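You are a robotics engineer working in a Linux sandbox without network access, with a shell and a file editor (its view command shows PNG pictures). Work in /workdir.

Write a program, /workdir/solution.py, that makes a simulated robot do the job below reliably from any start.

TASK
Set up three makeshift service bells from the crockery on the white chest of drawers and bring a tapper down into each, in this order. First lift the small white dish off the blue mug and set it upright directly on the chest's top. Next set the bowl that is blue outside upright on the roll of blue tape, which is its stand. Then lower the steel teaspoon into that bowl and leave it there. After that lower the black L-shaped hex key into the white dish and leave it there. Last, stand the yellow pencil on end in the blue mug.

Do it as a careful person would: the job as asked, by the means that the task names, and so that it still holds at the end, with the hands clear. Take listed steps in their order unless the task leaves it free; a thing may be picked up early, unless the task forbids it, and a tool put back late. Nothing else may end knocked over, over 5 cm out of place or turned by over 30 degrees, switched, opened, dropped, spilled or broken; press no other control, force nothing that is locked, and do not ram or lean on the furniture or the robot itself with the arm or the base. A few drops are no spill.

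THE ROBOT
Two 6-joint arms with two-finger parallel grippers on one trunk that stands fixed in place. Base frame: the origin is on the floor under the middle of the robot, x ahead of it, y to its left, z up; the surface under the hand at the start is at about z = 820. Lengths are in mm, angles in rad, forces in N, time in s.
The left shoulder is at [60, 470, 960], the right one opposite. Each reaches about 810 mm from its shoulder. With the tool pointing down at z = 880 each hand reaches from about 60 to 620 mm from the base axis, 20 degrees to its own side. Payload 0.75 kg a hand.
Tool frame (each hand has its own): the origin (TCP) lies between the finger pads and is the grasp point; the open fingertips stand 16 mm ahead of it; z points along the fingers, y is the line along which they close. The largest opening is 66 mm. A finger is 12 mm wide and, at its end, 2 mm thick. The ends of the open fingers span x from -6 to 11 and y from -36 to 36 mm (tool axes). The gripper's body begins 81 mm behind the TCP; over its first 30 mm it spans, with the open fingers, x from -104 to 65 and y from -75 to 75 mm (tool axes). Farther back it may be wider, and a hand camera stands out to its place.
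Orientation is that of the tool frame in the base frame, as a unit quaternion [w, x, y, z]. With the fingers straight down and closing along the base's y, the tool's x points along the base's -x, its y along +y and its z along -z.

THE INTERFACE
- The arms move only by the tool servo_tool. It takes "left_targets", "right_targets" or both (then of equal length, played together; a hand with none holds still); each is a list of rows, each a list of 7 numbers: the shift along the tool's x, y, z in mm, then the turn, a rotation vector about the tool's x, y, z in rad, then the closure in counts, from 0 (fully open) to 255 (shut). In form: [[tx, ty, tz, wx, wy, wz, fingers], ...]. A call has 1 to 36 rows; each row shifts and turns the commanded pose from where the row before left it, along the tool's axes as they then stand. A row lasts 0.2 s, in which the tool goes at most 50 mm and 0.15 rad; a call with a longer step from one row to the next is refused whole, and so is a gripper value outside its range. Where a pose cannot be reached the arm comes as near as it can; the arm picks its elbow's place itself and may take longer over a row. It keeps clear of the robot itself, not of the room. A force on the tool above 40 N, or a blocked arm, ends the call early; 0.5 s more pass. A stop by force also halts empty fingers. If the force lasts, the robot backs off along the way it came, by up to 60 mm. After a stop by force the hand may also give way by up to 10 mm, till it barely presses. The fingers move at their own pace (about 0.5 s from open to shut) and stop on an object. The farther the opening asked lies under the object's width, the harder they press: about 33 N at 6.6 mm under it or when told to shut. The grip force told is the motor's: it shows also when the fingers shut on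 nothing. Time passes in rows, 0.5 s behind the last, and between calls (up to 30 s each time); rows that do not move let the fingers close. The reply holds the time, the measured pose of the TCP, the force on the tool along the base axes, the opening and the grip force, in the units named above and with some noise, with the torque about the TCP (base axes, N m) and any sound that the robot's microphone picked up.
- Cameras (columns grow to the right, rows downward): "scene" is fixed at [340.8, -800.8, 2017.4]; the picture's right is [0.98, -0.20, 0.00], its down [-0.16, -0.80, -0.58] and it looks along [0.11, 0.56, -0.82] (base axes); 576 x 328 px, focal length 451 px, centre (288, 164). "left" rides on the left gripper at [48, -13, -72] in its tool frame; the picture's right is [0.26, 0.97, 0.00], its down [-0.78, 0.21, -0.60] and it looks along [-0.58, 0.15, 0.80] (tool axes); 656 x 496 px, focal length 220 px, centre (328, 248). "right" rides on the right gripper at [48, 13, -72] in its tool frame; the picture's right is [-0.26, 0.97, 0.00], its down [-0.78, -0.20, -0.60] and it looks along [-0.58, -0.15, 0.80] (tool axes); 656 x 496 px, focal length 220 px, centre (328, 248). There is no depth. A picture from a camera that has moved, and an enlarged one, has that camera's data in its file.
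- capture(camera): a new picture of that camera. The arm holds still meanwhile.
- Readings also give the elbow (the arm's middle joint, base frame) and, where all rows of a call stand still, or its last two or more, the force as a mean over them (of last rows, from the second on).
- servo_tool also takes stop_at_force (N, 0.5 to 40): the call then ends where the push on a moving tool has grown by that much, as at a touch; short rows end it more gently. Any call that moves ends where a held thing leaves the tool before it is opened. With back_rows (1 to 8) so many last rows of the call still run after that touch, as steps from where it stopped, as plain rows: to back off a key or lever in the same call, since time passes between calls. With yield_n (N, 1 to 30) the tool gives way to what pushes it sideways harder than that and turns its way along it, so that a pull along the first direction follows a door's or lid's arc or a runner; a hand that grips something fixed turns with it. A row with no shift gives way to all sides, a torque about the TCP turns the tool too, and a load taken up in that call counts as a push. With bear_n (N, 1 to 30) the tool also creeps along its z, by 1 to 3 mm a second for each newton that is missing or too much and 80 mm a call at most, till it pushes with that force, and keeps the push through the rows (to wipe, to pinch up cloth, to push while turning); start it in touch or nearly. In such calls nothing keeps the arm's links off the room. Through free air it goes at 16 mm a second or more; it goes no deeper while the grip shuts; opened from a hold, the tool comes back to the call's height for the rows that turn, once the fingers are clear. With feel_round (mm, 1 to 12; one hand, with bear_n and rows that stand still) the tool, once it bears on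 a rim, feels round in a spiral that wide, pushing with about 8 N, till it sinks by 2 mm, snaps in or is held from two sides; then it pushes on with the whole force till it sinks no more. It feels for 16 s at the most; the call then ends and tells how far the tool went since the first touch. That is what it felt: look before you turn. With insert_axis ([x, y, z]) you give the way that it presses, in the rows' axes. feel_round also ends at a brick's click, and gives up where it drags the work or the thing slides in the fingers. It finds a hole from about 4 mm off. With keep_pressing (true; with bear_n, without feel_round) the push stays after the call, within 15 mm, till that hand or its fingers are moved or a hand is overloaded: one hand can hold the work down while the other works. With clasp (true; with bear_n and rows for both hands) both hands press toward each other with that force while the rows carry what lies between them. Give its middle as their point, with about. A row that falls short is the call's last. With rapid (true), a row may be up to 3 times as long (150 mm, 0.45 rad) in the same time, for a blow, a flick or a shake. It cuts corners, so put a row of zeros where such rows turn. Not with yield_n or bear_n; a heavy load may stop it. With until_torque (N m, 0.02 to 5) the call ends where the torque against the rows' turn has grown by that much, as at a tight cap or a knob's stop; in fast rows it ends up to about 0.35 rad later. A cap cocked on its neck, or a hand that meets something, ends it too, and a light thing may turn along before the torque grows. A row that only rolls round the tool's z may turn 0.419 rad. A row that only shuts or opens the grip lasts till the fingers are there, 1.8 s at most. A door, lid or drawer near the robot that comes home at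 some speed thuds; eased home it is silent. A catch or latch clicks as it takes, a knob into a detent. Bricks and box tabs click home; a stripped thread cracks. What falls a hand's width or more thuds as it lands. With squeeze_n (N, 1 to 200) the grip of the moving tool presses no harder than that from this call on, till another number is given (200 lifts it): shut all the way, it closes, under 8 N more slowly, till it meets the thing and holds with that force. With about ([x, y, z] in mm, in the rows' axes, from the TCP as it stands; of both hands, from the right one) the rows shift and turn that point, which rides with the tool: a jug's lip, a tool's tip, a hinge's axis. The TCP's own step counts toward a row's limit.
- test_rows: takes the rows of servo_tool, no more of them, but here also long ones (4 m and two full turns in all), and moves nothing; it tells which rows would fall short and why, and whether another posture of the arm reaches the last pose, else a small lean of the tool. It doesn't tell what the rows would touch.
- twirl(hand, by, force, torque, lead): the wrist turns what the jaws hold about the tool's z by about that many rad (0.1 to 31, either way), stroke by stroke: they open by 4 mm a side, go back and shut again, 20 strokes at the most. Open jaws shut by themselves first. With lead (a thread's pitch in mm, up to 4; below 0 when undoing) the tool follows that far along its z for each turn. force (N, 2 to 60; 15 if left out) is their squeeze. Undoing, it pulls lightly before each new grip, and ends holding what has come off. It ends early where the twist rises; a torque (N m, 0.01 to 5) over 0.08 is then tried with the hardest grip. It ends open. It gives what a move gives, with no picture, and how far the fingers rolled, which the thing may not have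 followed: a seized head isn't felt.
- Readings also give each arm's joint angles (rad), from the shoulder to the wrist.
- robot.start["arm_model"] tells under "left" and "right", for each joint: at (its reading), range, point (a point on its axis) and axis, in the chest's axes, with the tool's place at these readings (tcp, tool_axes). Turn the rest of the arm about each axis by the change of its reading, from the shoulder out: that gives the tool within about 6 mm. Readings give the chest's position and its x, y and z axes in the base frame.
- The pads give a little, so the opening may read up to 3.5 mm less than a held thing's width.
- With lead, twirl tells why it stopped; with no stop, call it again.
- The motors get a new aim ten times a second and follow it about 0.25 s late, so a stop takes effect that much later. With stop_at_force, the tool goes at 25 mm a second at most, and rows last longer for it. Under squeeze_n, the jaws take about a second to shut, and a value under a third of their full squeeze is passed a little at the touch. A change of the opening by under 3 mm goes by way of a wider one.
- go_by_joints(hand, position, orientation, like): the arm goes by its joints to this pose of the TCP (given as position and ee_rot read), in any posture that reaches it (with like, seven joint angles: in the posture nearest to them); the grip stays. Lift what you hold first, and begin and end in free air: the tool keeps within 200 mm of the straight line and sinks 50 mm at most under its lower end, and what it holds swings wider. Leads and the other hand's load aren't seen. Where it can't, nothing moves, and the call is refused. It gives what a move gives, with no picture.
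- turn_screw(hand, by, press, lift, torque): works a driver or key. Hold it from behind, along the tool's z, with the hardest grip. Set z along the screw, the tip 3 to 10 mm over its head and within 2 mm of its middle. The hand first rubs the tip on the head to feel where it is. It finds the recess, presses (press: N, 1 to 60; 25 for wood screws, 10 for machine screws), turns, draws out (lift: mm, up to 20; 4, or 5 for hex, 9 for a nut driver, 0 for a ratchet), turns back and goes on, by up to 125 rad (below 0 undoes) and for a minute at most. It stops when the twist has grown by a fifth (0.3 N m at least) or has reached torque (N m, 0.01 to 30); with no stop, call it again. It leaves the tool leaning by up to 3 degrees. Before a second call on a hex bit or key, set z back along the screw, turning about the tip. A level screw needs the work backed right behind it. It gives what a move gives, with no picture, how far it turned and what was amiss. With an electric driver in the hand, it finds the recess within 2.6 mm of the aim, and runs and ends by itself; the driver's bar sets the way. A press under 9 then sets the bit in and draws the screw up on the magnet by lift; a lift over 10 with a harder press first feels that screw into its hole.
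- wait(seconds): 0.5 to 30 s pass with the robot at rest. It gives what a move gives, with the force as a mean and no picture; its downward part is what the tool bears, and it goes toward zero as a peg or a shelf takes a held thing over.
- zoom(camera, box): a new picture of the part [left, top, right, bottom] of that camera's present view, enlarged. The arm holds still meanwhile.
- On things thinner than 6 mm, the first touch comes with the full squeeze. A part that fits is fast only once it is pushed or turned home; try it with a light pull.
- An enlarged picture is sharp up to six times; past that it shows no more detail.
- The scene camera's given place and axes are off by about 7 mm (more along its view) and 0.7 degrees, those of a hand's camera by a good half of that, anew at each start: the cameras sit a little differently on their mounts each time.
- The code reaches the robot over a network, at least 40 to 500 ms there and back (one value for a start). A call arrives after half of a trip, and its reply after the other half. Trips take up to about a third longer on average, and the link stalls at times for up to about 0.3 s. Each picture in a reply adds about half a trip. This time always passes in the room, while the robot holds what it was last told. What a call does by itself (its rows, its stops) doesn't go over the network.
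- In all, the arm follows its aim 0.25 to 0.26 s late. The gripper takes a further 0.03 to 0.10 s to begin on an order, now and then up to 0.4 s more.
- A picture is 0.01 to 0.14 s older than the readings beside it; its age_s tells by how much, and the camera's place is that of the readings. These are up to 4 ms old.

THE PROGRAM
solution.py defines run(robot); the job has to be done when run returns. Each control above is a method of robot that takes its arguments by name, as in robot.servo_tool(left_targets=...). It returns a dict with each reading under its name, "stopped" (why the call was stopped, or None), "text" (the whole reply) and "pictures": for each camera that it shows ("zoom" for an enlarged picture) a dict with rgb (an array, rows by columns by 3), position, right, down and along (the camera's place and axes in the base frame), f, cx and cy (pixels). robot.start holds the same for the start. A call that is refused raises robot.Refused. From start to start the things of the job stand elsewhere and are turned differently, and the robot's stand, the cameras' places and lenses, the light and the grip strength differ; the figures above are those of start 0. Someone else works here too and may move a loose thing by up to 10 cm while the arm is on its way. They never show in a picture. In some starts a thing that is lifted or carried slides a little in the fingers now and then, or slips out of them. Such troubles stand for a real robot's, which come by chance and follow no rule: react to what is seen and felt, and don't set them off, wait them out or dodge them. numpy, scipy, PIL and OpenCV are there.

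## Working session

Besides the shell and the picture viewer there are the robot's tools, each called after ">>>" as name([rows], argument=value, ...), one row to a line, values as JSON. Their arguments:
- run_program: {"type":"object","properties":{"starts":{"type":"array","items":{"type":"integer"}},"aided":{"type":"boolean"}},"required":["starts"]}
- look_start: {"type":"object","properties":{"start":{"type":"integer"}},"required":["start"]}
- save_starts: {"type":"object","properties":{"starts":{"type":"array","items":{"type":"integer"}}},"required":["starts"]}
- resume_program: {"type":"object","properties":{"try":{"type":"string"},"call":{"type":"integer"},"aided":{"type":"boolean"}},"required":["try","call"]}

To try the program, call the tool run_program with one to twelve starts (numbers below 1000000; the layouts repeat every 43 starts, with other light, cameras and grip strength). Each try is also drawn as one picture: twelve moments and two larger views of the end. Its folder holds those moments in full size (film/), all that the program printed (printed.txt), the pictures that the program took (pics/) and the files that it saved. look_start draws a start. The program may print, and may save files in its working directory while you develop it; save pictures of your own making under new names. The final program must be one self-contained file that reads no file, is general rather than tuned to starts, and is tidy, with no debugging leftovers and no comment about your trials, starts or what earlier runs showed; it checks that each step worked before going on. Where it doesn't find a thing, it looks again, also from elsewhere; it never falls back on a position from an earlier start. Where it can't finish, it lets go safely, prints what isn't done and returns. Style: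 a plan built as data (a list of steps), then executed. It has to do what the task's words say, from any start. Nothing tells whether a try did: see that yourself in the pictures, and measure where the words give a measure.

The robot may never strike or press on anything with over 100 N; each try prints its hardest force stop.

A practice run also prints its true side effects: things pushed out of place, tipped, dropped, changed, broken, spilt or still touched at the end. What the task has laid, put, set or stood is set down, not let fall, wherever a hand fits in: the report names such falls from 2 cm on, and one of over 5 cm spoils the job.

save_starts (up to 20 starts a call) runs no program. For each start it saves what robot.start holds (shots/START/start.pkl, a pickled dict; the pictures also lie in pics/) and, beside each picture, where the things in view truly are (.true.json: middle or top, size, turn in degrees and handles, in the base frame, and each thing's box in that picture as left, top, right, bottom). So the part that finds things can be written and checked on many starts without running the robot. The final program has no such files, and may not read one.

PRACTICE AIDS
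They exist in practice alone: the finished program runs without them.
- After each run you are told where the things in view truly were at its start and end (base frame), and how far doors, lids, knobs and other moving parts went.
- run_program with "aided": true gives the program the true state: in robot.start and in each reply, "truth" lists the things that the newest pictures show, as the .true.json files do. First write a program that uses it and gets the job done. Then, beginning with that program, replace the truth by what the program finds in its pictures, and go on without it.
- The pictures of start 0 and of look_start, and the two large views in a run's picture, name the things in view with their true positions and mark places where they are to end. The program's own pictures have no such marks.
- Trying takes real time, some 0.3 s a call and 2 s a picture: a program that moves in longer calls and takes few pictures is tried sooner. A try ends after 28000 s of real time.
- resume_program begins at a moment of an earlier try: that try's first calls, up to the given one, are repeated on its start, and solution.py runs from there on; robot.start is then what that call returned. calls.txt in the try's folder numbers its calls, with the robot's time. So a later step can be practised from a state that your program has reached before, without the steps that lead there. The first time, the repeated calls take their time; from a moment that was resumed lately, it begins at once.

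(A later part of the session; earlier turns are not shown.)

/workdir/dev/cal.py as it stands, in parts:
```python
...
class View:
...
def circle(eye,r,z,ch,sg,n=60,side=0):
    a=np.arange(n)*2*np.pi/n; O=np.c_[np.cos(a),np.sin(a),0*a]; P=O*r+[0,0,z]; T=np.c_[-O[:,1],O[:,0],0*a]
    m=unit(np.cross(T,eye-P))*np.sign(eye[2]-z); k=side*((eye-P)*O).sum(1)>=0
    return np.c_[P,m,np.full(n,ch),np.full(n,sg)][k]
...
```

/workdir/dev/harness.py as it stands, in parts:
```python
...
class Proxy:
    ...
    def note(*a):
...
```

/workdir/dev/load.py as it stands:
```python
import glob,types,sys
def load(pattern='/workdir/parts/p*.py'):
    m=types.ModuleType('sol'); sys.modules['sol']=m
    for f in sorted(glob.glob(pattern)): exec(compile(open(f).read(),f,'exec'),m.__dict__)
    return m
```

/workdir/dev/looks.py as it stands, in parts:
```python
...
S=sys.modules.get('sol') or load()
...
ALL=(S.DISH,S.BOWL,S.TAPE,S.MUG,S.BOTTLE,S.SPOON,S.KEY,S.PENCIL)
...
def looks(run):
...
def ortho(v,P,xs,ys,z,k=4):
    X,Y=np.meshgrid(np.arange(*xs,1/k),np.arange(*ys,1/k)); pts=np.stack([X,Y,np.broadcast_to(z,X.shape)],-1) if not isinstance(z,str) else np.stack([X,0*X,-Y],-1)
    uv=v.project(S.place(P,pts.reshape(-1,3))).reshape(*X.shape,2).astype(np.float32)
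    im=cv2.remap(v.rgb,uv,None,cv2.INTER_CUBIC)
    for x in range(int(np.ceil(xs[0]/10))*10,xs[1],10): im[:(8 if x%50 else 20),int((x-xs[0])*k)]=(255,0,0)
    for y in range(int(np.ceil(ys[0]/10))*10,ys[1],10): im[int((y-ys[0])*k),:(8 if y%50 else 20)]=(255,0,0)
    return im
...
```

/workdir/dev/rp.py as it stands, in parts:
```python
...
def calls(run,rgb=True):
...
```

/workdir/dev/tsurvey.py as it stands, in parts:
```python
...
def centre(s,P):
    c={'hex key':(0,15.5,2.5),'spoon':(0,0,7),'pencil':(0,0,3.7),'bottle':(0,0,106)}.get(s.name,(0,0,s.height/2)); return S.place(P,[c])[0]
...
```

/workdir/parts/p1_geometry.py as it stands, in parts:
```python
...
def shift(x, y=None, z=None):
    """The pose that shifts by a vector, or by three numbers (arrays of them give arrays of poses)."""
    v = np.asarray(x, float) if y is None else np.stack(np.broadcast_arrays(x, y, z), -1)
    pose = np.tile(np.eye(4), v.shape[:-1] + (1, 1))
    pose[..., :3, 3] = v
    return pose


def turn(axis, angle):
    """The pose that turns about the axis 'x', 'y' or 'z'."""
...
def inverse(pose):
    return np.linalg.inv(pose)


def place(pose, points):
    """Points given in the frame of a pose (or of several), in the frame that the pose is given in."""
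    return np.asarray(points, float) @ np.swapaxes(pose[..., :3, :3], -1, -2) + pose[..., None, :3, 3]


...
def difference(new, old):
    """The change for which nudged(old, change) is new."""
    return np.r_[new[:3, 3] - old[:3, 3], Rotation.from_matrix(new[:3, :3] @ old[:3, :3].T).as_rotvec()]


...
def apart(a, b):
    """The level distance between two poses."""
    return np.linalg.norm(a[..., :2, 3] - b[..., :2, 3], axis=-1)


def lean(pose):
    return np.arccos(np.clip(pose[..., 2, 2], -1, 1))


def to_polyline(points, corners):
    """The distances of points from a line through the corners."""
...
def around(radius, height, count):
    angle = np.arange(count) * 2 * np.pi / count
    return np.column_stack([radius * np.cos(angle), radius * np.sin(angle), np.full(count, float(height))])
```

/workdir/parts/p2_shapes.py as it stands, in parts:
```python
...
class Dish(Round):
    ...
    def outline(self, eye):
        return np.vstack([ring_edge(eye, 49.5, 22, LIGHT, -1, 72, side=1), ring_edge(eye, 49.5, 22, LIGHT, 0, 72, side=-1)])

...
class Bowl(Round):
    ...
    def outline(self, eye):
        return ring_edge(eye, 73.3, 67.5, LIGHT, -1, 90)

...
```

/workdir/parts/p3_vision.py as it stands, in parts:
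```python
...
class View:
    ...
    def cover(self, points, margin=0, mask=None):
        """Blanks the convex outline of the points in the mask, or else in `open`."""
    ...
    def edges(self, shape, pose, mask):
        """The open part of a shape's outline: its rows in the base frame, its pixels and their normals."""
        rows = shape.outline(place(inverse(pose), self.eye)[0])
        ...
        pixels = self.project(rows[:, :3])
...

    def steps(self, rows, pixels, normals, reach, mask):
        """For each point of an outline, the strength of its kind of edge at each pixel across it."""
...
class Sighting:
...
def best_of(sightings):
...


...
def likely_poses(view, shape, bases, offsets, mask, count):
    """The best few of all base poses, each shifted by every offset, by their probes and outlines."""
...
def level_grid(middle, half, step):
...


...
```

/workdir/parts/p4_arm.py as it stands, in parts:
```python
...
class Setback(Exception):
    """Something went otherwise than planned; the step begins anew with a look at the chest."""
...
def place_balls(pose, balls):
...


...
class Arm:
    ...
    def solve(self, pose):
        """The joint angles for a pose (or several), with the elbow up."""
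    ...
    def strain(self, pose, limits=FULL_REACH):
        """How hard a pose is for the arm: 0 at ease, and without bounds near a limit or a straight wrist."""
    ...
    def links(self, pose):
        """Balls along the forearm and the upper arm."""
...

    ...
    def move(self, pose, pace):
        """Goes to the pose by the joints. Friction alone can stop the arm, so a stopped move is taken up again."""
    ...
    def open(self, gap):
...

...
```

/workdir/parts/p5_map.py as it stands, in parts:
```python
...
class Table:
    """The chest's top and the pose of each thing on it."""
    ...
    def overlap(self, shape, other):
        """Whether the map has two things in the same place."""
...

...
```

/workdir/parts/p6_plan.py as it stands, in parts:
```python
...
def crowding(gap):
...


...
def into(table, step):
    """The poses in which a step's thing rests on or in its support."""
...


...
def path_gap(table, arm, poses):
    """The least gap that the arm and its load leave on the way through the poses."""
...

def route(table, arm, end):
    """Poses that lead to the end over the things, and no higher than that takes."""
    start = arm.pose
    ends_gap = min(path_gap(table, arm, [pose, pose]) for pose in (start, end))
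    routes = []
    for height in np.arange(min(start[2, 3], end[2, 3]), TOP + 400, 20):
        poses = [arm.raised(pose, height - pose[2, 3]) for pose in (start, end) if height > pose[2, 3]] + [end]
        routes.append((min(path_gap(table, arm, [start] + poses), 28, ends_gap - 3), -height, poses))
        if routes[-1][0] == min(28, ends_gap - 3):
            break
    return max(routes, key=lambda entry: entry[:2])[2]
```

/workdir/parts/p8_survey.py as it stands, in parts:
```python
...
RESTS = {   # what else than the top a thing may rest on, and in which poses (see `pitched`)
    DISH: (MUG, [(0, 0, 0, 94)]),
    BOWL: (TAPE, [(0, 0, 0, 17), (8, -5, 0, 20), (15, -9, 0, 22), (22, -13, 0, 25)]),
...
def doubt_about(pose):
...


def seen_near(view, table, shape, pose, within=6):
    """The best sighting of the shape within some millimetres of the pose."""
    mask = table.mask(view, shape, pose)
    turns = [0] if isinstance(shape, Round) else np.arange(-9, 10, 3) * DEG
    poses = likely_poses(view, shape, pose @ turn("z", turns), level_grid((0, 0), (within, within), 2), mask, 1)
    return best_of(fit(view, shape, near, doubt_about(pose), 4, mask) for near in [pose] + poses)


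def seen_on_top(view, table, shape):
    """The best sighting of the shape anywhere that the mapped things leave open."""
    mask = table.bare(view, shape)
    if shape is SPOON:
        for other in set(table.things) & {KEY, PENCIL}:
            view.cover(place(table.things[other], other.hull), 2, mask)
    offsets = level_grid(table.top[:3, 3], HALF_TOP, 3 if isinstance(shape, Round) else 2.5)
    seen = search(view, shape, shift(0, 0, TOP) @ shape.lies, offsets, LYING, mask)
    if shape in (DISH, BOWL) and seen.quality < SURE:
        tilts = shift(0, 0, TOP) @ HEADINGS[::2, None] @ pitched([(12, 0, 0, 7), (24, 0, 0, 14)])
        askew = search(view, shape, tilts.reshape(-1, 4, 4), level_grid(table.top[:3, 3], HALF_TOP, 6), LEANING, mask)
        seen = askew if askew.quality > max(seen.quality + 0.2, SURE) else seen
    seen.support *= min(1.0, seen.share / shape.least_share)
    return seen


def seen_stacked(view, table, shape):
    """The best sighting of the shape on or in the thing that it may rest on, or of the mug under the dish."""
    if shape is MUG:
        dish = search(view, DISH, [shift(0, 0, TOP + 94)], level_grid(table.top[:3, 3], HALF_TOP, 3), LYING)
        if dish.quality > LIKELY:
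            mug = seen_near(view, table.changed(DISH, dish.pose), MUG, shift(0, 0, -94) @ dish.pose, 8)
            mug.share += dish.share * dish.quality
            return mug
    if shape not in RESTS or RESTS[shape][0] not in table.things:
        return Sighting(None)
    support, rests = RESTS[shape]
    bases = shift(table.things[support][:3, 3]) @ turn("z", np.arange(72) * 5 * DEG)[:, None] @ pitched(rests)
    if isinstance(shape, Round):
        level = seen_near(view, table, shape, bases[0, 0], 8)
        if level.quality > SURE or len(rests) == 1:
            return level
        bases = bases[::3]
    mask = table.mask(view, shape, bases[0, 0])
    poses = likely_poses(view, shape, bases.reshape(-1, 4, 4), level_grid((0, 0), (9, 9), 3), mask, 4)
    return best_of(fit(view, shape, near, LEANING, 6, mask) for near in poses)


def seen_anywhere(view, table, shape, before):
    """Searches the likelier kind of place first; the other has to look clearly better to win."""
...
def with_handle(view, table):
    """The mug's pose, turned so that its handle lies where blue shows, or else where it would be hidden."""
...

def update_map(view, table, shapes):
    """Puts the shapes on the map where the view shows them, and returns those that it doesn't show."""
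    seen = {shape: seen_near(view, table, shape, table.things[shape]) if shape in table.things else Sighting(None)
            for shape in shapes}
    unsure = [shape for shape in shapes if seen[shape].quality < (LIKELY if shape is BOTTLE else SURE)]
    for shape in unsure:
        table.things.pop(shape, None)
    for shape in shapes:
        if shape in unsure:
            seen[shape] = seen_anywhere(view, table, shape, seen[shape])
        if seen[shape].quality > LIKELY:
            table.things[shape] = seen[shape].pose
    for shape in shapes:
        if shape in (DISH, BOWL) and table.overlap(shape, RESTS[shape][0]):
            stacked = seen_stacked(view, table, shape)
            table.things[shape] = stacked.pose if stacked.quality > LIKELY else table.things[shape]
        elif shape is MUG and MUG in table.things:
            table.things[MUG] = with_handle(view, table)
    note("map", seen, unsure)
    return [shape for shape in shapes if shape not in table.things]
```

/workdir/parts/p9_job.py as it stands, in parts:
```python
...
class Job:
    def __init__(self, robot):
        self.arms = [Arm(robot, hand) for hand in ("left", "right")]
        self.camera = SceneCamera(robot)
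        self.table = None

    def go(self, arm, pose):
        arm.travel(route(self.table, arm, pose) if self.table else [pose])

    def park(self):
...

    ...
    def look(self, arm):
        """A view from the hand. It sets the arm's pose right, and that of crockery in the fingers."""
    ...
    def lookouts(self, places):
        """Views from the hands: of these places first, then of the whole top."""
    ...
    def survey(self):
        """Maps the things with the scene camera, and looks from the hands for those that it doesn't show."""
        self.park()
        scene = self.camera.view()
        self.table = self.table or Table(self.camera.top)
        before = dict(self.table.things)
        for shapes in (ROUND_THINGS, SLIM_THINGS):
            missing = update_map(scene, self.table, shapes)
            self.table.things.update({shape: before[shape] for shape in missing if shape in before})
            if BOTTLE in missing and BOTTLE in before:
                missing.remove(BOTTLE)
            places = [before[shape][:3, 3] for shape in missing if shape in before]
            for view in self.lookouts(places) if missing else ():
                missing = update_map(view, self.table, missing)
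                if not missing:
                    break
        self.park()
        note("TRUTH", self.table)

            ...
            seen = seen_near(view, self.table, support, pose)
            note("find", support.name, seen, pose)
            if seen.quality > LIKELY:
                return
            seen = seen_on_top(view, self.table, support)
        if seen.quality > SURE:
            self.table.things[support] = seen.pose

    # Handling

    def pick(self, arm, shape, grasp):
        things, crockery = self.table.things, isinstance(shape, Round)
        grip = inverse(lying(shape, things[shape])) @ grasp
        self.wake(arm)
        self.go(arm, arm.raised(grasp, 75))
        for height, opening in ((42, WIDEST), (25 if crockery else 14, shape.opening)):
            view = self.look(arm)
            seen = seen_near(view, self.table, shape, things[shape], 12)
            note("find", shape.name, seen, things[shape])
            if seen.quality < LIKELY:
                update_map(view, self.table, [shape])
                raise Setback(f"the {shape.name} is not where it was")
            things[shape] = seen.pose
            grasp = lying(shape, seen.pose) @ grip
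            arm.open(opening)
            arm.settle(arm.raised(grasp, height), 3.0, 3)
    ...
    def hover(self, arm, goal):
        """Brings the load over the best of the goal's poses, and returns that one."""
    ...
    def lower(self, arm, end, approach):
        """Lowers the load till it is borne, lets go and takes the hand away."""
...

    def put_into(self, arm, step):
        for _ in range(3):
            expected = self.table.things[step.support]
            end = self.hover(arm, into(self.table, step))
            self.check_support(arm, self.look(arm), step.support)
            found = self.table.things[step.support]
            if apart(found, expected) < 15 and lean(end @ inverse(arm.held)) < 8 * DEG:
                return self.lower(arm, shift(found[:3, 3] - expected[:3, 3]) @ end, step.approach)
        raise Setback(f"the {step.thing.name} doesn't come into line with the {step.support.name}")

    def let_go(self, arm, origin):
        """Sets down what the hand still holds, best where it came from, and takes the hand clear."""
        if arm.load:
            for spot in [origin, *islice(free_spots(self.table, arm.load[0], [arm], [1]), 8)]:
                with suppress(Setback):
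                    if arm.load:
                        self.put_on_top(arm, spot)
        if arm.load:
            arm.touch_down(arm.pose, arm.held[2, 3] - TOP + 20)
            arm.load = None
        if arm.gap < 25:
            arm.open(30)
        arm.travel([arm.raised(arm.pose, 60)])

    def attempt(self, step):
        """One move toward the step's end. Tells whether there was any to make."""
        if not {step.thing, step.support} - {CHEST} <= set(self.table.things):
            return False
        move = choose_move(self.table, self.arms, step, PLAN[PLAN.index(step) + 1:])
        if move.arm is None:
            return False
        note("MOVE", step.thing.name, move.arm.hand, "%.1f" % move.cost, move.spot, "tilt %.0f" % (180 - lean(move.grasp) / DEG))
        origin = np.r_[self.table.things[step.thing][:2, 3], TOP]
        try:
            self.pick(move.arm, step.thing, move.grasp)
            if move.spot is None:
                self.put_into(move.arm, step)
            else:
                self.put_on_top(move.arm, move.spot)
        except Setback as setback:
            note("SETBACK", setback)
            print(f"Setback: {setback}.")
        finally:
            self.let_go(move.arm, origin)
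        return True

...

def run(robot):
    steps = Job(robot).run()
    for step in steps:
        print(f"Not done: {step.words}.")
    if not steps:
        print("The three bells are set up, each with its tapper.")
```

View /workdir/out/a.png

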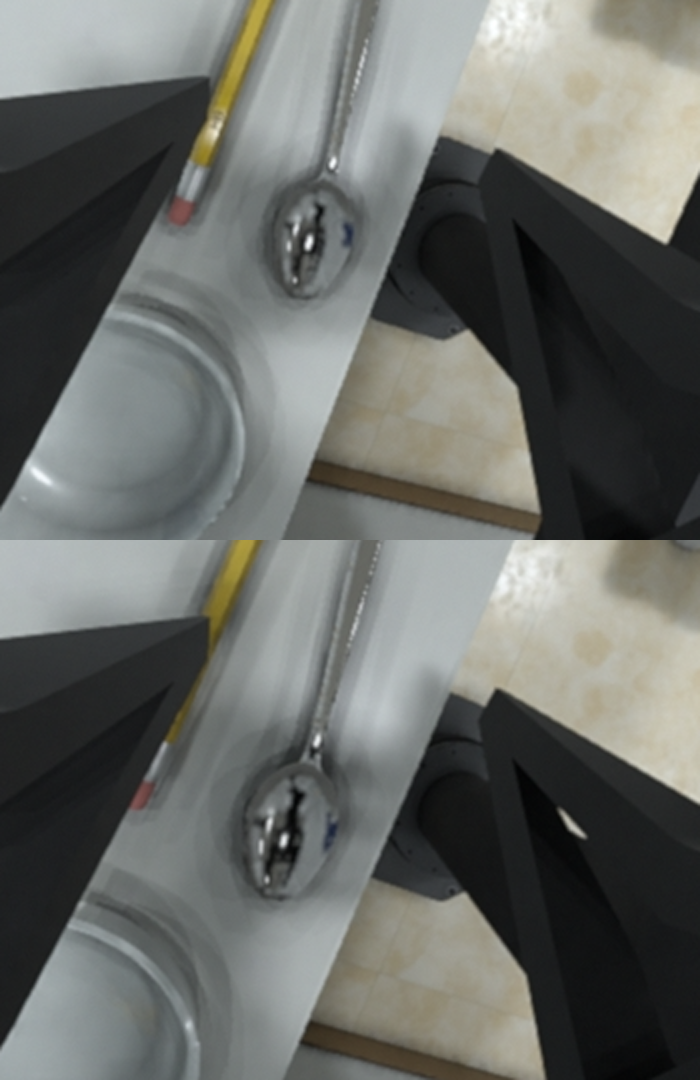

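```bash
cd /workdir; mkdir -p /tmp/sp; cat > /tmp/sp0.py <<'E'
import sys; sys.path.insert(0,'/workdir/dev')
from looks import *
from multiprocessing import Pool
def one(run):
    d,C=calls(run); L=[int(l.split()[0]) for l in open(d+'/notes.txt') if 'find spoon' in l][:6]; out=[]
    if not L or 'truth' not in C[0][3]: return 0
    for n,a,v,t,T in looks(run):
        if n>max(L): break
        if n in L and S.SPOON in t.things: out.append((run,n,dict(rgb=v.rgb,f=v.f,cx=v.centre[0]+.5,cy=v.centre[1]+.5),v.pose,v.open,t.top,{s.name:P for s,P in t.things.items()}))
    pickle.dump(out,open('/tmp/sp/%s.pkl'%run,'wb')); return len(out)
if __name__=='__main__':
    print(Pool(2).map(one,[os.path.basename(d) for p in sys.argv[1:] for d in glob.glob('/workdir/runs/%s_*'%p)]))
E
time python /tmp/sp0.py 013 009 010 011 012
cat > /tmp/sp1.py <<'E'
import sys; sys.path.insert(0,'/workdir/dev')
from looks import *
def cases():
    for f in sorted(glob.glob('/tmp/sp/*.pkl')):
        for run,n,pic,pose,op,top,th in pickle.load(open(f,'rb')):
            v=S.View(pic,pose,top); v.open=op; yield run,n,v,S.Table(top,{s:th[s.name] for s in ALL if s.name in th})
if __name__=='__main__':
    ims=[]
    for run,n,v,t in list(cases())[::3][:24]:
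        P=t.things[S.SPOON]; xs=np.arange(-85,85,1/2.5); z=np.interp(xs,[-66,-48,0,24,40,70],[2.5,3,10,11,9,9])
        im=ortho(v,P,(-85,85),(-25,25),z[None],2.5)
        for p in S.SPOON.outline(S.place(S.inverse(P),v.eye)[0]): cv2.circle(im,(int((p[0]+85)*2.5),int((p[1]+25)*2.5)),1,(255,0,0),-1)
        ims.append(im)
    ims+=[ims[0]*0]*(-len(ims)%3)
    cv2.imwrite('/workdir/out/a.png',np.vstack([np.hstack(ims[k:k+3]) for k in range(0,len(ims),3)])[:,:,::-1])
E
python /tmp/sp1.py
```

```text
multiprocessing.pool.RemoteTraceback: 
"""
Traceback (most recent call last):
  File "/tmp/sp0.py", line 7, in one
    for n,a,v,t,T in looks(run):
                     ~~~~~^^^^^
  File "/workdir/dev/looks.py", line 11, in looks
    d,C=calls(run); f=Fake(); f.start=full(d,C[0]); arms={h:S.Arm(f,h) for h in('left','right')}; T={}
                                      ~~~~^^^^^^^^
  File "/workdir/dev/rp.py", line 15, in full
    n,name,kw,r=c; r=dict(r); r['pictures']={k:dict(p,rgb=np.ascontiguousarray(cv2.imread(p['file'])[:,:,::-1])) for k,p in r['pictures'].items()}
                                                                                          ~^^^^^^^^
KeyError: 'file'
"""

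The above exception was the direct cause of the following exception:

Traceback (most recent call last):
  File "/tmp/sp0.py", line 12, in <module>
    print(Pool(2).map(one,[os.path.basename(d) for p in sys.argv[1:] for d in glob.glob('/workdir/runs/%s_*'%p)]))
          ~~~~~~~~~~~^^^^^^^^^^^^^^^^^^^^^^^^^^^^^^^^^^^^^^^^^^^^^^^^^^^^^^^^^^^^^^^^^^^^^^^^^^^^^^^^^^^^^^^^^^^^
KeyError: 'file'

real	1m51.665s
user	3m37.448s
sys	0m2.060s
```

View /workdir/out/a.png

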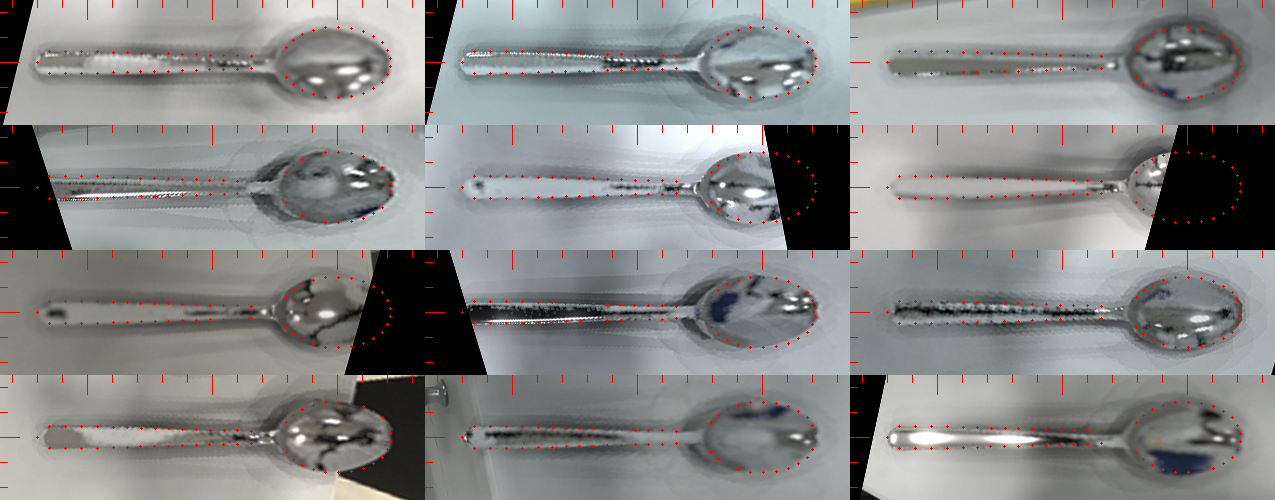

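```bash
cd /workdir; ls /tmp/sp | wc -l; cat > /tmp/sp2.py <<'E'
import sys; sys.path.insert(0,'/tmp')
from sp1 import *
import time
def near2(view,table,shape,pose,within=6,count=4,reach=4):
    mask=table.mask(view,shape,pose); turns=np.arange(-9,10,3)*S.DEG
    poses=S.likely_poses(view,shape,pose@S.turn('z',turns),S.level_grid((0,0),(within,within),2),mask,count)
    return S.best_of(S.fit(view,shape,p,S.doubt_about(pose),reach,mask) for p in [pose]+poses)
V={'now':lambda v,t,P:S.seen_near(v,t,S.SPOON,P,12),'c4':lambda v,t,P:near2(v,t,S.SPOON,P,12),'c3r9':lambda v,t,P:near2(v,t,S.SPOON,P,12,3,9),'c3r14':lambda v,t,P:near2(v,t,S.SPOON,P,12,3,14)}
if __name__=='__main__':
  R={k:[] for k in V}; rng=np.random.default_rng(0); Q=[]
  for run,n,v,t in cases():
    P=t.things[S.SPOON]; x=S.fit(v,S.SPOON,P,S.LYING,4,t.mask(v,S.SPOON,P)); Q.append((x.support,x.colour,x.quality))
    for k in range(3):
        P0=P@S.shift(rng.normal()*6,rng.normal()*4,0)@S.turn('z',rng.normal()*0.05)
        for name,f in V.items():
            t0=time.time(); x=f(v,t,P0); e=S.place(S.inverse(P)@x.pose,[(-25,0,0)])[0]+[25,0,0]; R[name].append((abs(e[0]),abs(e[1]),abs(S.difference(x.pose,P)[5])*57,x.quality,time.time()-t0))
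  np.set_printoptions(precision=2)
  print(len(Q),'at truth',np.percentile(Q,[0,10,50],axis=0))
  for k,a in R.items():
    a=np.array(a); print(k,'along',np.percentile(a[:,0],[50,90,100]),'across',np.percentile(a[:,1],[50,90,100]),'turn',np.percentile(a[:,2],[50,90,100]),'q',np.percentile(a[:,3],[0,10,50]),'t',a[:,4].mean())
E
time python /tmp/sp2.py
```

```text
12
34 at truth [[0.47 0.17 0.18]
 [0.56 0.43 0.37]
 [0.7  0.67 0.6 ]]
now along [ 2.7   8.45 17.59] across [2.33 4.96 8.67] turn [ 1.47  3.69 10.74] q [0.29 0.5  0.62] t 0.07360558416329178
c4 along [ 2.4   8.18 18.45] across [2.41 5.13 6.94] turn [1.02 3.48 7.29] q [0.36 0.52 0.65] t 0.11102087357464958
c3r9 along [ 2.29  5.67 21.13] across [1.05 5.21 7.22] turn [0.79 3.47 5.06] q [0.34 0.55 0.67] t 0.2032571236292521
c3r14 along [ 2.3   5.78 19.3 ] across [0.47 3.99 7.12] turn [0.73 3.47 6.77] q [0.2  0.5  0.66] t 0.2042864584455303
real	1m3.048s
user	1m2.862s
sys	0m0.207s
```

```bash
cd /workdir; cat > /tmp/sp3.py <<'E'
import sys; sys.path.insert(0,'/tmp')
from sp1 import *
import time
def strength(v,x,mask,k):
    rows,px,nm,_=v.edges(S.SPOON,x.pose,mask)
    if len(rows)<8: return 0
    st=v.steps(rows,px,nm,1,mask).max(1); return (st/(st+k)).mean()
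R={}; rng=np.random.default_rng(0)
for run,n,v,t in cases():
    P=t.things[S.SPOON]; mask=t.mask(v,S.SPOON,P)
    for k in range(3):
        P0=P@S.shift(rng.normal()*6,rng.normal()*4,0)@S.turn('z',rng.normal()*0.05)
        poses=[P0]+S.likely_poses(v,S.SPOON,P0@S.turn('z',np.arange(-9,10,3)*S.DEG),S.level_grid((0,0),(12,12),2),mask,2)
        X={r:[S.fit(v,S.SPOON,p,S.LYING,r,mask) for p in poses] for r in (4,12,20)}
        for name,xs in (('4',X[4]),('12',X[12]),('20',X[20]),('4+12',X[4]+X[12]),('all',X[4]+X[12]+X[20])):
          for key,f in (('q',lambda x:x.quality),('sup',lambda x:x.support),('s.03',lambda x:strength(v,x,mask,.03)),('s.08',lambda x:strength(v,x,mask,.08)),('s.05q',lambda x:strength(v,x,mask,.05)*x.quality)):
            x=max(xs,key=f); e=S.place(S.inverse(P)@x.pose,[(-25,0,0)])[0]+[25,0,0]; R.setdefault(name+key,[]).append((abs(e[0]),abs(e[1]),abs(S.difference(x.pose,P)[5])*57,x.quality,x.support))
np.set_printoptions(precision=2)
for k,a in R.items():
    a=np.array(a); print('%-10s'%k,'along',np.percentile(a[:,0],[50,90,100]),'across',np.percentile(a[:,1],[50,90,100]),'turn',np.percentile(a[:,2],[50,90,100]),'q',np.percentile(a[:,3],[0,10,50]),'sup',np.percentile(a[:,4],[0,10,50]))
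E
time python /tmp/sp3.py
```

```text
4q         along [ 2.34  8.2  18.45] across [2.35 5.01 8.67] turn [ 1.32  3.53 10.74] q [0.33 0.52 0.64] sup [0.39 0.56 0.66]
4sup       along [ 2.7   8.18 18.45] across [2.33 5.05 8.67] turn [ 1.03  3.39 10.74] q [0.15 0.48 0.64] sup [0.39 0.57 0.66]
4s.03      along [ 2.34  8.18 11.48] across [1.96 4.99 6.71] turn [1.53 3.95 5.15] q [0.15 0.37 0.6 ] sup [0.35 0.5  0.61]
4s.08      along [ 2.34  8.36 11.48] across [1.78 5.01 6.82] turn [1.47 4.17 5.15] q [0.24 0.37 0.6 ] sup [0.35 0.5  0.61]
4s.05q     along [ 2.34  8.18 10.48] across [2.14 4.97 8.67] turn [ 1.29  3.53 10.74] q [0.33 0.5  0.64] sup [0.39 0.54 0.66]
12q        along [ 2.29  5.83 18.02] across [0.52 3.88 7.12] turn [0.79 3.43 5.72] q [0.18 0.51 0.65] sup [0.54 0.59 0.72]
12sup      along [ 2.38  5.8  18.02] across [0.34 2.5  4.11] turn [0.42 1.55 5.72] q [0.16 0.4  0.64] sup [0.57 0.63 0.74]
12s.03     along [1.83 3.88 9.44] across [0.27 2.42 4.09] turn [0.4  2.44 4.42] q [0.16 0.37 0.61] sup [0.49 0.58 0.68]
12s.08     along [1.86 3.95 9.44] across [0.27 2.42 4.09] turn [0.41 1.73 3.32] q [0.16 0.39 0.62] sup [0.49 0.59 0.7 ]
12s.05q    along [ 2.16  5.55 18.02] across [0.38 4.   7.12] turn [0.58 3.26 5.72] q [0.18 0.51 0.65] sup [0.54 0.6  0.73]
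20q        along [ 1.9   5.68 10.31] across [0.34 2.81 5.13] turn [0.49 2.41 3.77] q [0.18 0.46 0.64] sup [0.49 0.63 0.72]
20sup      along [ 2.17  5.75 17.95] across [0.25 2.81 5.13] turn [0.44 1.58 5.84] q [0.18 0.45 0.64] sup [0.49 0.64 0.74]
20s.03     along [1.29 4.21 9.39] across [0.32 2.27 4.04] turn [0.48 2.61 3.96] q [0.18 0.4  0.62] sup [0.48 0.58 0.69]
20s.08     along [1.29 4.57 9.39] across [0.29 2.27 4.04] turn [0.48 2.53 3.77] q [0.18 0.41 0.62] sup [0.48 0.58 0.69]
20s.05q    along [ 1.78  5.3  10.31] across [0.32 2.46 5.13] turn [0.5  2.41 3.84] q [0.18 0.46 0.64] sup [0.49 0.63 0.72]
4+12q      along [ 2.21  5.83 18.45] across [1.73 4.55 6.71] turn [0.86 3.18 4.8 ] q [0.37 0.56 0.68] sup [0.51 0.61 0.71]
4+12sup    along [ 2.33  6.53 18.02] across [0.35 3.41 5.13] turn [0.39 1.41 5.72] q [0.16 0.43 0.67] sup [0.58 0.66 0.75]
4+12s.03   along [1.86 3.82 9.44] across [0.3  2.26 4.03] turn [0.46 2.45 4.42] q [0.16 0.37 0.61] sup [0.47 0.58 0.68]
4+12s.08   along [1.86 4.19 9.51] across [0.26 2.29 4.03] turn [0.44 1.72 3.32] q [0.16 0.39 0.61] sup [0.47 0.58 0.7 ]
4+12s.05q  along [ 2.09  5.79 10.37] across [0.5  4.09 6.71] turn [0.69 3.14 4.46] q [0.37 0.54 0.67] sup [0.51 0.63 0.72]
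allq       along [ 2.09  5.79 18.45] across [1.73 4.55 6.71] turn [0.86 2.92 4.46] q [0.37 0.58 0.68] sup [0.51 0.63 0.71]
allsup     along [ 2.29  6.73 18.02] across [0.34 2.5  5.13] turn [0.45 1.59 5.72] q [0.18 0.47 0.67] sup [0.58 0.66 0.75]
alls.03    along [1.29 3.92 9.44] across [0.27 2.25 4.04] turn [0.49 2.47 4.42] q [0.18 0.39 0.6 ] sup [0.47 0.57 0.68]
alls.08    along [1.29 4.21 9.44] across [0.27 2.27 4.04] turn [0.48 2.2  3.32] q [0.18 0.4  0.61] sup [0.47 0.57 0.68]
alls.05q   along [1.88 5.72 9.97] across [0.46 4.09 6.71] turn [0.69 3.18 4.46] q [0.37 0.56 0.68] sup [0.51 0.63 0.73]
real	0m58.824s
user	0m57.542s
sys	0m0.228s
```

```bash
cd /workdir; for r in runs/013_*; do echo -n "${r##*start}: "; awk '/MOVE/{m=$3} /find (mug|tape)/ || (/find bowl/ && m=="spoon") || (/find dish/ && m=="hex"){printf "%s %s %s | ",$1,$3,$4}' $r/notes.txt; echo; done
```

```text
10: 78 tape 0.00/0.00/0.00 | 83 tape 1.00/0.71/0.94 | 128 bowl 0.97/0.40/0.92 | 175 dish 0.99/0.54/0.93 | 216 mug 0.00/0.00/0.00 | 221 mug 0.98/1.00/0.98 | 
11: 81 tape 1.00/0.16/0.60 | 87 tape 1.00/0.55/0.90 | 128 tape 1.00/0.20/0.60 | 134 tape 1.00/0.51/0.89 | 182 bowl 0.97/0.34/0.92 | 188 bowl 0.94/0.88/0.97 | 232 dish 1.00/0.35/0.92 | 238 dish 0.93/0.72/0.97 | 282 mug 0.99/0.29/0.16 | 288 mug 0.99/1.00/0.97 | 
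12: 107 tape 1.00/0.38/0.69 | 110 tape 0.99/0.70/0.94 | 151 bowl 1.00/0.40/0.93 | 195 dish 1.00/0.51/0.79 | 235 mug 0.00/0.00/0.00 | 238 mug 0.23/0.95/0.02 | 
13: 112 tape 1.00/0.15/0.77 | 115 tape 0.99/0.55/0.90 | 
14: 115 tape 1.00/0.17/0.80 | 118 tape 1.00/0.68/0.93 | 213 bowl 0.77/0.46/0.96 | 257 dish 0.93/0.42/0.95 | 301 mug 0.00/0.00/0.00 | 304 mug 0.83/1.00/0.98 | 
15: 74 tape 1.00/0.10/0.60 | 77 tape 0.99/0.59/0.90 | 118 bowl 1.00/0.27/0.89 | 121 bowl 0.73/1.00/0.98 | 164 dish 0.97/0.56/0.94 | 205 mug 0.00/0.00/0.00 | 208 mug 0.38/0.96/0.02 | 
2: 107 tape 0.00/0.13/0.10 | 110 tape 0.02/0.44/0.10 | 153 tape 1.00/0.34/0.60 | 156 tape 1.00/0.62/0.93 | 198 tape 0.99/0.32/0.60 | 201 tape 1.00/0.57/0.90 | 250 bowl 1.00/0.41/0.94 | 299 dish 1.00/0.17/0.87 | 302 dish 0.99/0.86/0.97 | 349 mug 0.99/0.20/0.09 | 352 mug 0.19/0.95/0.62 | 
4: 109 tape 0.99/0.32/0.60 | 112 tape 1.00/0.69/0.93 | 195 bowl 0.97/0.42/0.95 | 238 dish 1.00/0.47/0.96 | 277 mug 0.00/0.00/0.00 | 280 mug 1.00/0.95/0.97 | 
5: 120 tape 1.00/0.12/0.60 | 124 tape 1.00/0.56/0.90 | 172 bowl 0.89/0.54/0.96 | 214 dish 0.81/0.38/0.90 | 218 dish 0.84/0.83/0.97 | 262 mug 0.70/0.25/0.15 | 266 mug 0.98/0.96/0.95 | 
6: 66 tape 1.00/0.15/0.80 | 69 tape 1.00/0.73/0.94 | 117 bowl 1.00/0.37/0.92 | 120 bowl 0.68/1.00/0.98 | 160 dish 0.94/0.47/0.46 | 163 dish 0.93/0.86/0.83 | 205 mug 0.99/0.23/0.15 | 208 mug 0.76/0.98/0.97 | 
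7: 80 tape 1.00/0.20/0.87 | 83 tape 1.00/0.73/0.94 | 129 tape 0.99/0.34/0.60 | 132 tape 1.00/0.68/0.94 | 172 bowl 1.00/0.40/0.93 | 217 dish 1.00/0.38/0.79 | 220 dish 0.98/0.82/0.91 | 259 mug 1.00/0.11/0.60 | 262 mug 1.00/1.00/0.98 | 
8: 185 tape 1.00/0.09/0.60 | 189 tape 0.99/0.41/0.60 | 256 tape 0.99/0.39/0.84 | 260 tape 1.00/0.54/0.90 | 370 bowl 0.97/0.32/0.92 | 374 bowl 1.00/0.80/0.98 | 422 dish 0.30/0.62/0.89 | 426 dish 0.30/0.61/0.73 | 430 dish 0.43/0.79/0.62 | 434 dish 0.35/0.88/0.47 | 
```

```bash
cd /workdir; cp -r parts bak/parts_b; cat > /tmp/e2.py <<'E'
import sys; sys.path.insert(0,'/workdir/dev'); from ed import *
sub('p8_survey','DISH: (MUG, [(0, 0, 0, 94)]),','DISH: (MUG, [(0, 0, 0, 94), (-10, 12, 0, 94.5), (-20, 20, 0, 96)]),')
cut('p8_survey','def seen_near(','def seen_on_top(','''def sightings_near(view, table, shape, pose, within, reach, count):
    """Sightings of the shape within some millimetres of the pose."""
    mask = table.mask(view, shape, pose)
    turns = [0] if isinstance(shape, Round) else np.arange(-9, 10, 3) * DEG
    poses = likely_poses(view, shape, pose @ turn("z", turns), level_grid((0, 0), (within, within), 2), mask, count)
    return [fit(view, shape, near, doubt_about(pose), reach, mask) for near in [pose] + poses]


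def seen_near(view, table, shape, pose, within=6):
    return best_of(sightings_near(view, table, shape, pose, within, 4, 1))


def seen_close(view, table, shape, pose):
    """The best sighting near the pose in a close view, where shadows make colours tell less than outlines."""
    sightings = [seen for reach in (4, 14) for seen in sightings_near(view, table, shape, pose, 12, reach, 2)]
    return best_of(replace(seen, colour=2.5 * seen.colour) for seen in sightings)


''')
sub('p8_survey','if level.quality > SURE or len(rests) == 1:','if level.quality > SURE:')
sub('p8_survey','''    return best_of(fit(view, shape, near, LEANING, 6, mask) for near in poses)
''','''    return best_of([level] + [fit(view, shape, near, LEANING, 6, mask) for near in poses])
''')
sub('p8_survey','''    if isinstance(shape, Round):
        level = seen_near(view, table, shape, bases[0, 0], 8)
        if level.quality > SURE:
            return level
        bases = bases[::3]
''','''    level = Sighting(None)
    if isinstance(shape, Round):
        level, bases = seen_near(view, table, shape, bases[0, 0], 8), bases[::3]
        if level.quality > SURE:
            return level
''')
cut('p8_survey','def update_map(',None,'''def update_map(view, table, shapes):
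    """Moves the shapes on the map to where the view shows them, and returns those that it doesn't show."""
    seen = {shape: seen_near(view, table, shape, table.things[shape]) if shape in table.things else Sighting(None)
            for shape in shapes}
    unsure = {shape: table.things.pop(shape, None) for shape in shapes
              if seen[shape].quality < (LIKELY if shape is BOTTLE else SURE)}
    for shape in shapes:
        if shape in unsure:
            seen[shape] = seen_anywhere(view, table, shape, seen[shape])
        pose = seen[shape].pose if seen[shape].quality >= LIKELY else unsure[shape]
        if pose is not None:
            table.things[shape] = pose
    for shape in shapes:
        if shape in (DISH, BOWL) and table.overlap(shape, RESTS[shape][0]):
            stacked = seen_stacked(view, table, shape)
            table.things[shape] = stacked.pose if stacked.quality > LIKELY else table.things[shape]
        elif shape is MUG and MUG in table.things:
            table.things[MUG] = with_handle(view, table)
    note("map", seen, unsure)
    return [shape for shape in shapes if seen[shape].quality < LIKELY]
''')
sub('p6_plan','def route(table, arm, end):','''def aside(table, arm, eye, point):
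    """A pose near the arm's own in which arm and load leave open the line of sight from the eye to the point."""
    shape, hold = arm.load
    poses = shift(np.vstack([around(radius, 25, 12) for radius in (90, 160)])) @ arm.pose
    balls = np.concatenate([place_balls(poses, arm.body), arm.links(poses), place_balls(poses @ hold, shape.balls)], -2)
    gaps = (to_polyline(balls[..., :3], np.array([eye, point])) - balls[..., 3]).min(-1)
    costs = arm.strain(poses, shape.reach) + 3 * abs(arm.solve(poses) - arm.angles).max(-1) - np.minimum(gaps, 70) / 10
    costs += crowding(np.array([path_gap(table, arm, [pose, pose]) for pose in poses]))
    return poses[costs.argmin()] if np.isfinite(costs.min()) else arm.pose


def route(table, arm, end):''')
sub('p9_job','''        self.table = None

''','''        self.table = None
        self.unseen = []    # things that the last survey didn't find

''')
cut('p9_job','        before = dict(self.table.things)','    # Handling','''        self.unseen = []
        for shapes in (ROUND_THINGS, SLIM_THINGS):
            missing = [shape for shape in update_map(scene, self.table, shapes)
                       if shape is not BOTTLE or BOTTLE not in self.table.things]
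            places = [self.table.things[shape][:3, 3] for shape in missing if shape in self.table.things]
            for view in self.lookouts(places) if missing else ():
                missing = update_map(view, self.table, missing)
                if not missing:
                    break
            self.unseen += missing
        self.park()
        note("TRUTH", self.table)

    def find_support(self, arm, support):
        """Maps the support anew, by the hand's view or else the scene camera's. Tells whether either shows it."""
        pose = self.table.things[support]
        seen = seen_near(self.look(arm), self.table, support, pose, 12)
        note("find", support.name, seen, pose)
        if seen.quality < SURE or seen.share < 0.4:
            view = self.camera.view()
            view.cover(place(arm.held, arm.load[0].hull), 6)
            seen = seen_near(view, self.table, support, pose)
            note("find", support.name, seen, pose)
            if LIKELY < seen.quality <= SURE:
                return True
            if seen.quality <= LIKELY:
                seen = seen_on_top(view, self.table, support)
        if seen.quality > SURE:
            self.table.things[support] = seen.pose if support is not MUG else shift(seen.pose[:3, 3] - pose[:3, 3]) @ pose
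        return seen.quality > SURE

''')
sub('p9_job','seen = seen_near(view, self.table, shape, things[shape], 12)','seen = seen_close(view, self.table, shape, things[shape])')
cut('p9_job','    def put_into(','    def let_go(','''    def put_into(self, arm, step):
        """Puts the load on or into its support; if the arm hides that, it first steps aside for a look."""
        things, support, stepped_aside = self.table.things, step.support, False
        for _ in range(4):
            expected = things[support]
            end = self.hover(arm, into(self.table, step))
            if not self.find_support(arm, support) and not stepped_aside:
                self.go(arm, aside(self.table, arm, self.camera.pose[:3, 3], expected[:3, 3] + support.height * UP / 2))
                stepped_aside = True
                note("ASIDE")
                if not self.find_support(arm, support):
                    raise Setback(f"the {support.name} is not where it was")
            elif apart(things[support], expected) < 15 and lean(end @ inverse(arm.held)) < 8 * DEG:
                return self.lower(arm, shift(things[support][:3, 3] - expected[:3, 3]) @ end, step.approach)
        raise Setback(f"the {step.thing.name} doesn't come into line with the {support.name}")

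''')
sub('p9_job','''        origin = np.r_[self.table.things[step.thing][:2, 3], TOP]
''','''        origin = self.table.things[step.thing]
''')
sub('p9_job','''            self.let_go(move.arm, origin)
''','''            self.table.things.setdefault(step.thing, origin)
            self.let_go(move.arm, np.r_[origin[:2, 3], TOP])
''')
sub('p9_job','''            except Setback as setback:
                note("SETBACK", setback)
                print(f"Setback: {setback}.")
                spent[None]''','''            except (Setback, self.camera.robot.Refused) as setback:
                note("SETBACK", setback)
                print(f"Setback: {setback}.")
                spent[None]''')
cut('p9_job','def run(robot):',None,'''def run(robot):
    job = Job(robot)
    steps = job.run()
    for step in PLAN:
        if step in steps:
            print(f"Not done: {step.words}.")
        elif step.thing in job.unseen:
            print(f"Done, but no view confirms it: {step.words}.")
    if not steps:
        print("The three bells are set up, each with its tapper.")
''')
E
python /tmp/e2.py; cat > /tmp/sp4.py <<'E'
import sys; sys.path.insert(0,'/tmp')
from sp1 import *
R=[];N={}; rng=np.random.default_rng(0)
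for run,n,v,t in cases():
    P=t.things[S.SPOON]
    for k in range(2):
        P0=P@S.shift(rng.normal()*6,rng.normal()*4,0)@S.turn('z',rng.normal()*0.05)
        x=S.seen_close(v,t,S.SPOON,P0); e=S.place(S.inverse(P)@x.pose,[(-25,0,0)])[0]+[25,0,0]; R.append((abs(e[0]),abs(e[1]),abs(S.difference(x.pose,P)[5])*57,x.quality))
        for s in (S.SPOON,S.KEY,S.PENCIL,S.DISH,S.BOWL):
            if s not in t.things: continue
            a=rng.uniform(0,6.3); P0=S.shift(S.around(rng.uniform(30,90),0,12)[rng.integers(12)])@t.things[s]; x=S.seen_close(v,t,s,P0)
            if S.apart(x.pose,t.things[s])>12: N.setdefault(s.name,[]).append(x.quality)
np.set_printoptions(precision=2)
print(np.percentile(R,[0,10,50,90,100],axis=0))
for k,a in N.items(): print(k,np.sort(a)[::-1][:12])
E
python /tmp/sp4.py
```

```text
[[0.02 0.02 0.01 0.57]
 [0.26 0.05 0.08 0.66]
 [2.23 0.38 0.5  0.74]
 [5.76 3.75 1.54 0.8 ]
 [9.74 5.23 3.47 0.87]]
spoon [0.7  0.69 0.67 0.67 0.66 0.63 0.62 0.62 0.57 0.55 0.54 0.53]
hex key [0.97 0.86 0.23 0.2  0.18 0.15 0.13 0.12 0.12 0.11 0.11 0.1 ]
pencil [0.86 0.62 0.56 0.56 0.55 0.43 0.32 0.26 0.25 0.24 0.12 0.02]
dish [0.46 0.44 0.39 0.39 0.38 0.38 0.37 0.36 0.36 0.33 0.33 0.33]
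bowl [0.86 0.8  0.69 0.68 0.64 0.62 0.6  0.59 0.52 0.41 0.31 0.29]
```

```bash
cd /workdir; cat > /tmp/sp0b.py <<'E'
import sys; sys.path.insert(0,'/workdir/dev')
from looks import *
from multiprocessing import Pool
def one(run):
    d,C=calls(run); L={}; cur=None
    for l in open(d+'/notes.txt'):
        w=l.split()
        if len(w)>2 and w[1]=='MOVE': cur=w[2]; k=0
        if len(w)>2 and w[1]=='find' and w[2]==cur and k<2: L[int(w[0])]=(cur.replace('hex','hex key'),k); k+=1
    out=[]
    for n,a,v,t,T in looks(run):
        if n in L and any(s.name==L[n][0] for s in t.things): out.append((run,n,L[n],dict(rgb=v.rgb,f=v.f,cx=v.centre[0]+.5,cy=v.centre[1]+.5),v.pose,v.open>0.5,t.top,{s.name:P for s,P in t.things.items()}))
    pickle.dump(out,open('/tmp/sq/%s.pkl'%run,'wb')); return len(out)
if __name__=='__main__':
    print(Pool(2).map(one,[os.path.basename(d) for p in sys.argv[1:] for d in glob.glob('/workdir/runs/%s_*'%p)],1))
E
mkdir -p /tmp/sq; time python /tmp/sp0b.py 013
cat > /tmp/sq1.py <<'E'
import sys; sys.path.insert(0,'/workdir/dev')
from looks import *
from multiprocessing import Pool
import time
def cases(f):
    for run,n,(name,k),pic,pose,op,top,th in pickle.load(open(f,'rb')):
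        v=S.View(pic,pose,top); v.open=op.astype(np.float32); yield run,n,[s for s in ALL if s.name==name][0],k,v,S.Table(top,{s:th[s.name] for s in ALL if s.name in th})
def one(f):
    out=[]; rng=np.random.default_rng(0)
    for run,n,s,k,v,t in cases(f):
        if k: continue
        P=t.things[s]; t0=time.time(); w=S.seen_anywhere(v,S.Table(t.top,{a:b for a,b in t.things.items() if a is not s}),s,S.Sighting(None)); dt=time.time()-t0
        wc=S.seen_close(v,t,s,w.pose) if w.pose is not None else w
        for r in (3,5,20,30,45,60,80):
            P0=S.shift(S.around(r,0,12)[rng.integers(12)])@P; a=S.seen_near(v,t,s,P0,12); b=S.seen_close(v,t,s,P0)
            e=lambda x:999 if x.pose is None else S.apart(x.pose,P)
            out.append((s.name,run,n,r,dt,*[y for x in (a,b,w,wc) for y in (e(x),x.quality,x.support,x.share,x.colour)]))
    return out
if __name__=='__main__':
    pickle.dump(sum(Pool(2).map(one,sorted(glob.glob('/tmp/sq/*.pkl')),1),[]),open('/tmp/sq1.out','wb'))
E
time python /tmp/sq1.py
cat > /tmp/sq2.py <<'E'
import pickle,numpy as np
np.set_printoptions(precision=2,suppress=True,linewidth=200)
R=pickle.load(open('/tmp/sq1.out','rb'))
for s in ('dish','bowl','spoon','hex key','pencil'):
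    A=np.array([r[3:] for r in R if r[0]==s]); print(s,len(A),'time %.1f'%A[:,1].mean())
    for k,nm in enumerate(('near','close','wide','wideclose')):
        X=A[:,2+5*k:7+5*k]; X=X if k<2 else X[::7]; ok=X[:,0]<11
        print('  ',nm,'true',ok.sum(),np.sort(X[ok,1])[:5],'false',np.sort(X[~ok,1])[::-1][:6])
E
python /tmp/sq2.py
```

```text
[12, 10, 14, 10, 14, 10, 17, 10, 14, 14, 21, 10]
dish 91 time 0.0
   near true 34 [0.23 0.28 0.32 0.32 0.34] false [0.41 0.4  0.38 0.36 0.36 0.35]
   close true 40 [0.36 0.41 0.6  0.64 0.64] false [0.52 0.51 0.5  0.43 0.42 0.39]
   wide true 13 [0.72 0.76 0.77 0.79 0.79] false []
   wideclose true 13 [0.72 0.77 0.79 0.79 0.79] false []
bowl 161 time 2.1
   near true 58 [0.16 0.25 0.74 0.74 0.77] false [0.3  0.28 0.26 0.26 0.23 0.23]
   close true 67 [0.74 0.74 0.77 0.77 0.77] false [0.32 0.32 0.29 0.29 0.27 0.26]
   wide true 21 [0.77 0.78 0.81 0.82 0.83] false [0.7  0.52]
   wideclose true 21 [0.77 0.83 0.83 0.85 0.85] false [0.7  0.57]
spoon 154 time 5.2
   near true 61 [0.33 0.38 0.42 0.45 0.47] false [0.66 0.64 0.54 0.53 0.51 0.51]
   close true 67 [0.53 0.58 0.6  0.62 0.63] false [0.79 0.77 0.7  0.7  0.69 0.69]
   wide true 21 [0.5  0.55 0.55 0.57 0.59] false [0.64]
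   wideclose true 21 [0.63 0.64 0.66 0.67 0.68] false [0.66]
hex key 77 time 1.2
   near true 27 [0.17 0.26 0.39 0.6  0.67] false [0.56 0.52 0.51 0.43 0.27 0.23]
   close true 29 [0.9  0.9  0.9  0.93 0.93] false [0.69 0.65 0.64 0.64 0.53 0.24]
   wide true 11 [0.9  0.92 0.93 0.97 0.99] false []
   wideclose true 11 [0.91 0.93 0.98 1.   1.  ] false []
pencil 70 time 0.6
   near true 23 [0.7  0.75 0.76 0.88 0.88] false [0.66 0.64 0.64 0.54 0.12 0.1 ]
   close true 26 [0.67 0.75 0.76 0.88 0.88] false [0.82 0.8  0.78 0.43 0.41 0.37]
   wide true 10 [0.67 0.89 0.93 0.94 0.94] false []
   wideclose true 10 [0.8  0.9  0.93 0.94 0.94] false []
real	2m39.913s
user	5m12.822s
sys	0m1.823s

real	3m3.663s
user	5m37.478s
sys	0m4.347s
```

```bash
cd /workdir; cat >> /tmp/sq2.py <<'E'
print()
for r in R:
    c=r[10:15]; w=r[20:25]
    if c[0]>=11 and c[1]>0.45 and not (w[0]<11 and w[1]>c[1]+0.03): print('missed',r[:4],np.array(c),np.array(w))
    if c[0]<11 and w[0]>=11 and w[1]>c[1]+0.03: print('wrong',r[:4],np.array(c),np.array(w))
E
python /tmp/sq2.py | sed -n '/^$/,$p'
```

```text
missed ('spoon', '013_start13', 142, 20) [33.11  0.66  0.66  0.69  1.15] [0.75 0.66 0.66 1.   1.79]
missed ('spoon', '013_start13', 142, 30) [17.98  0.7   0.7   1.    1.15] [0.75 0.66 0.66 1.   1.79]
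missed ('spoon', '013_start13', 195, 45) [54.06  0.69  0.69  0.81  1.31] [2.77 0.64 0.64 1.   1.48]
missed ('spoon', '013_start6', 98, 20) [18.58  0.77  0.77  0.64  1.56] [8.43 0.72 0.72 0.84 2.06]
missed ('spoon', '013_start6', 98, 30) [23.02  0.79  0.79  0.59  1.5 ] [8.43 0.72 0.72 0.84 2.06]
missed ('spoon', '013_start7', 154, 30) [34.92  0.58  0.58  0.64  1.94] [368.45   0.66   0.66   0.62   2.03]
missed ('spoon', '013_start7', 154, 45) [54.64  0.57  0.57  0.55  1.5 ] [368.45   0.66   0.66   0.62   2.03]
```

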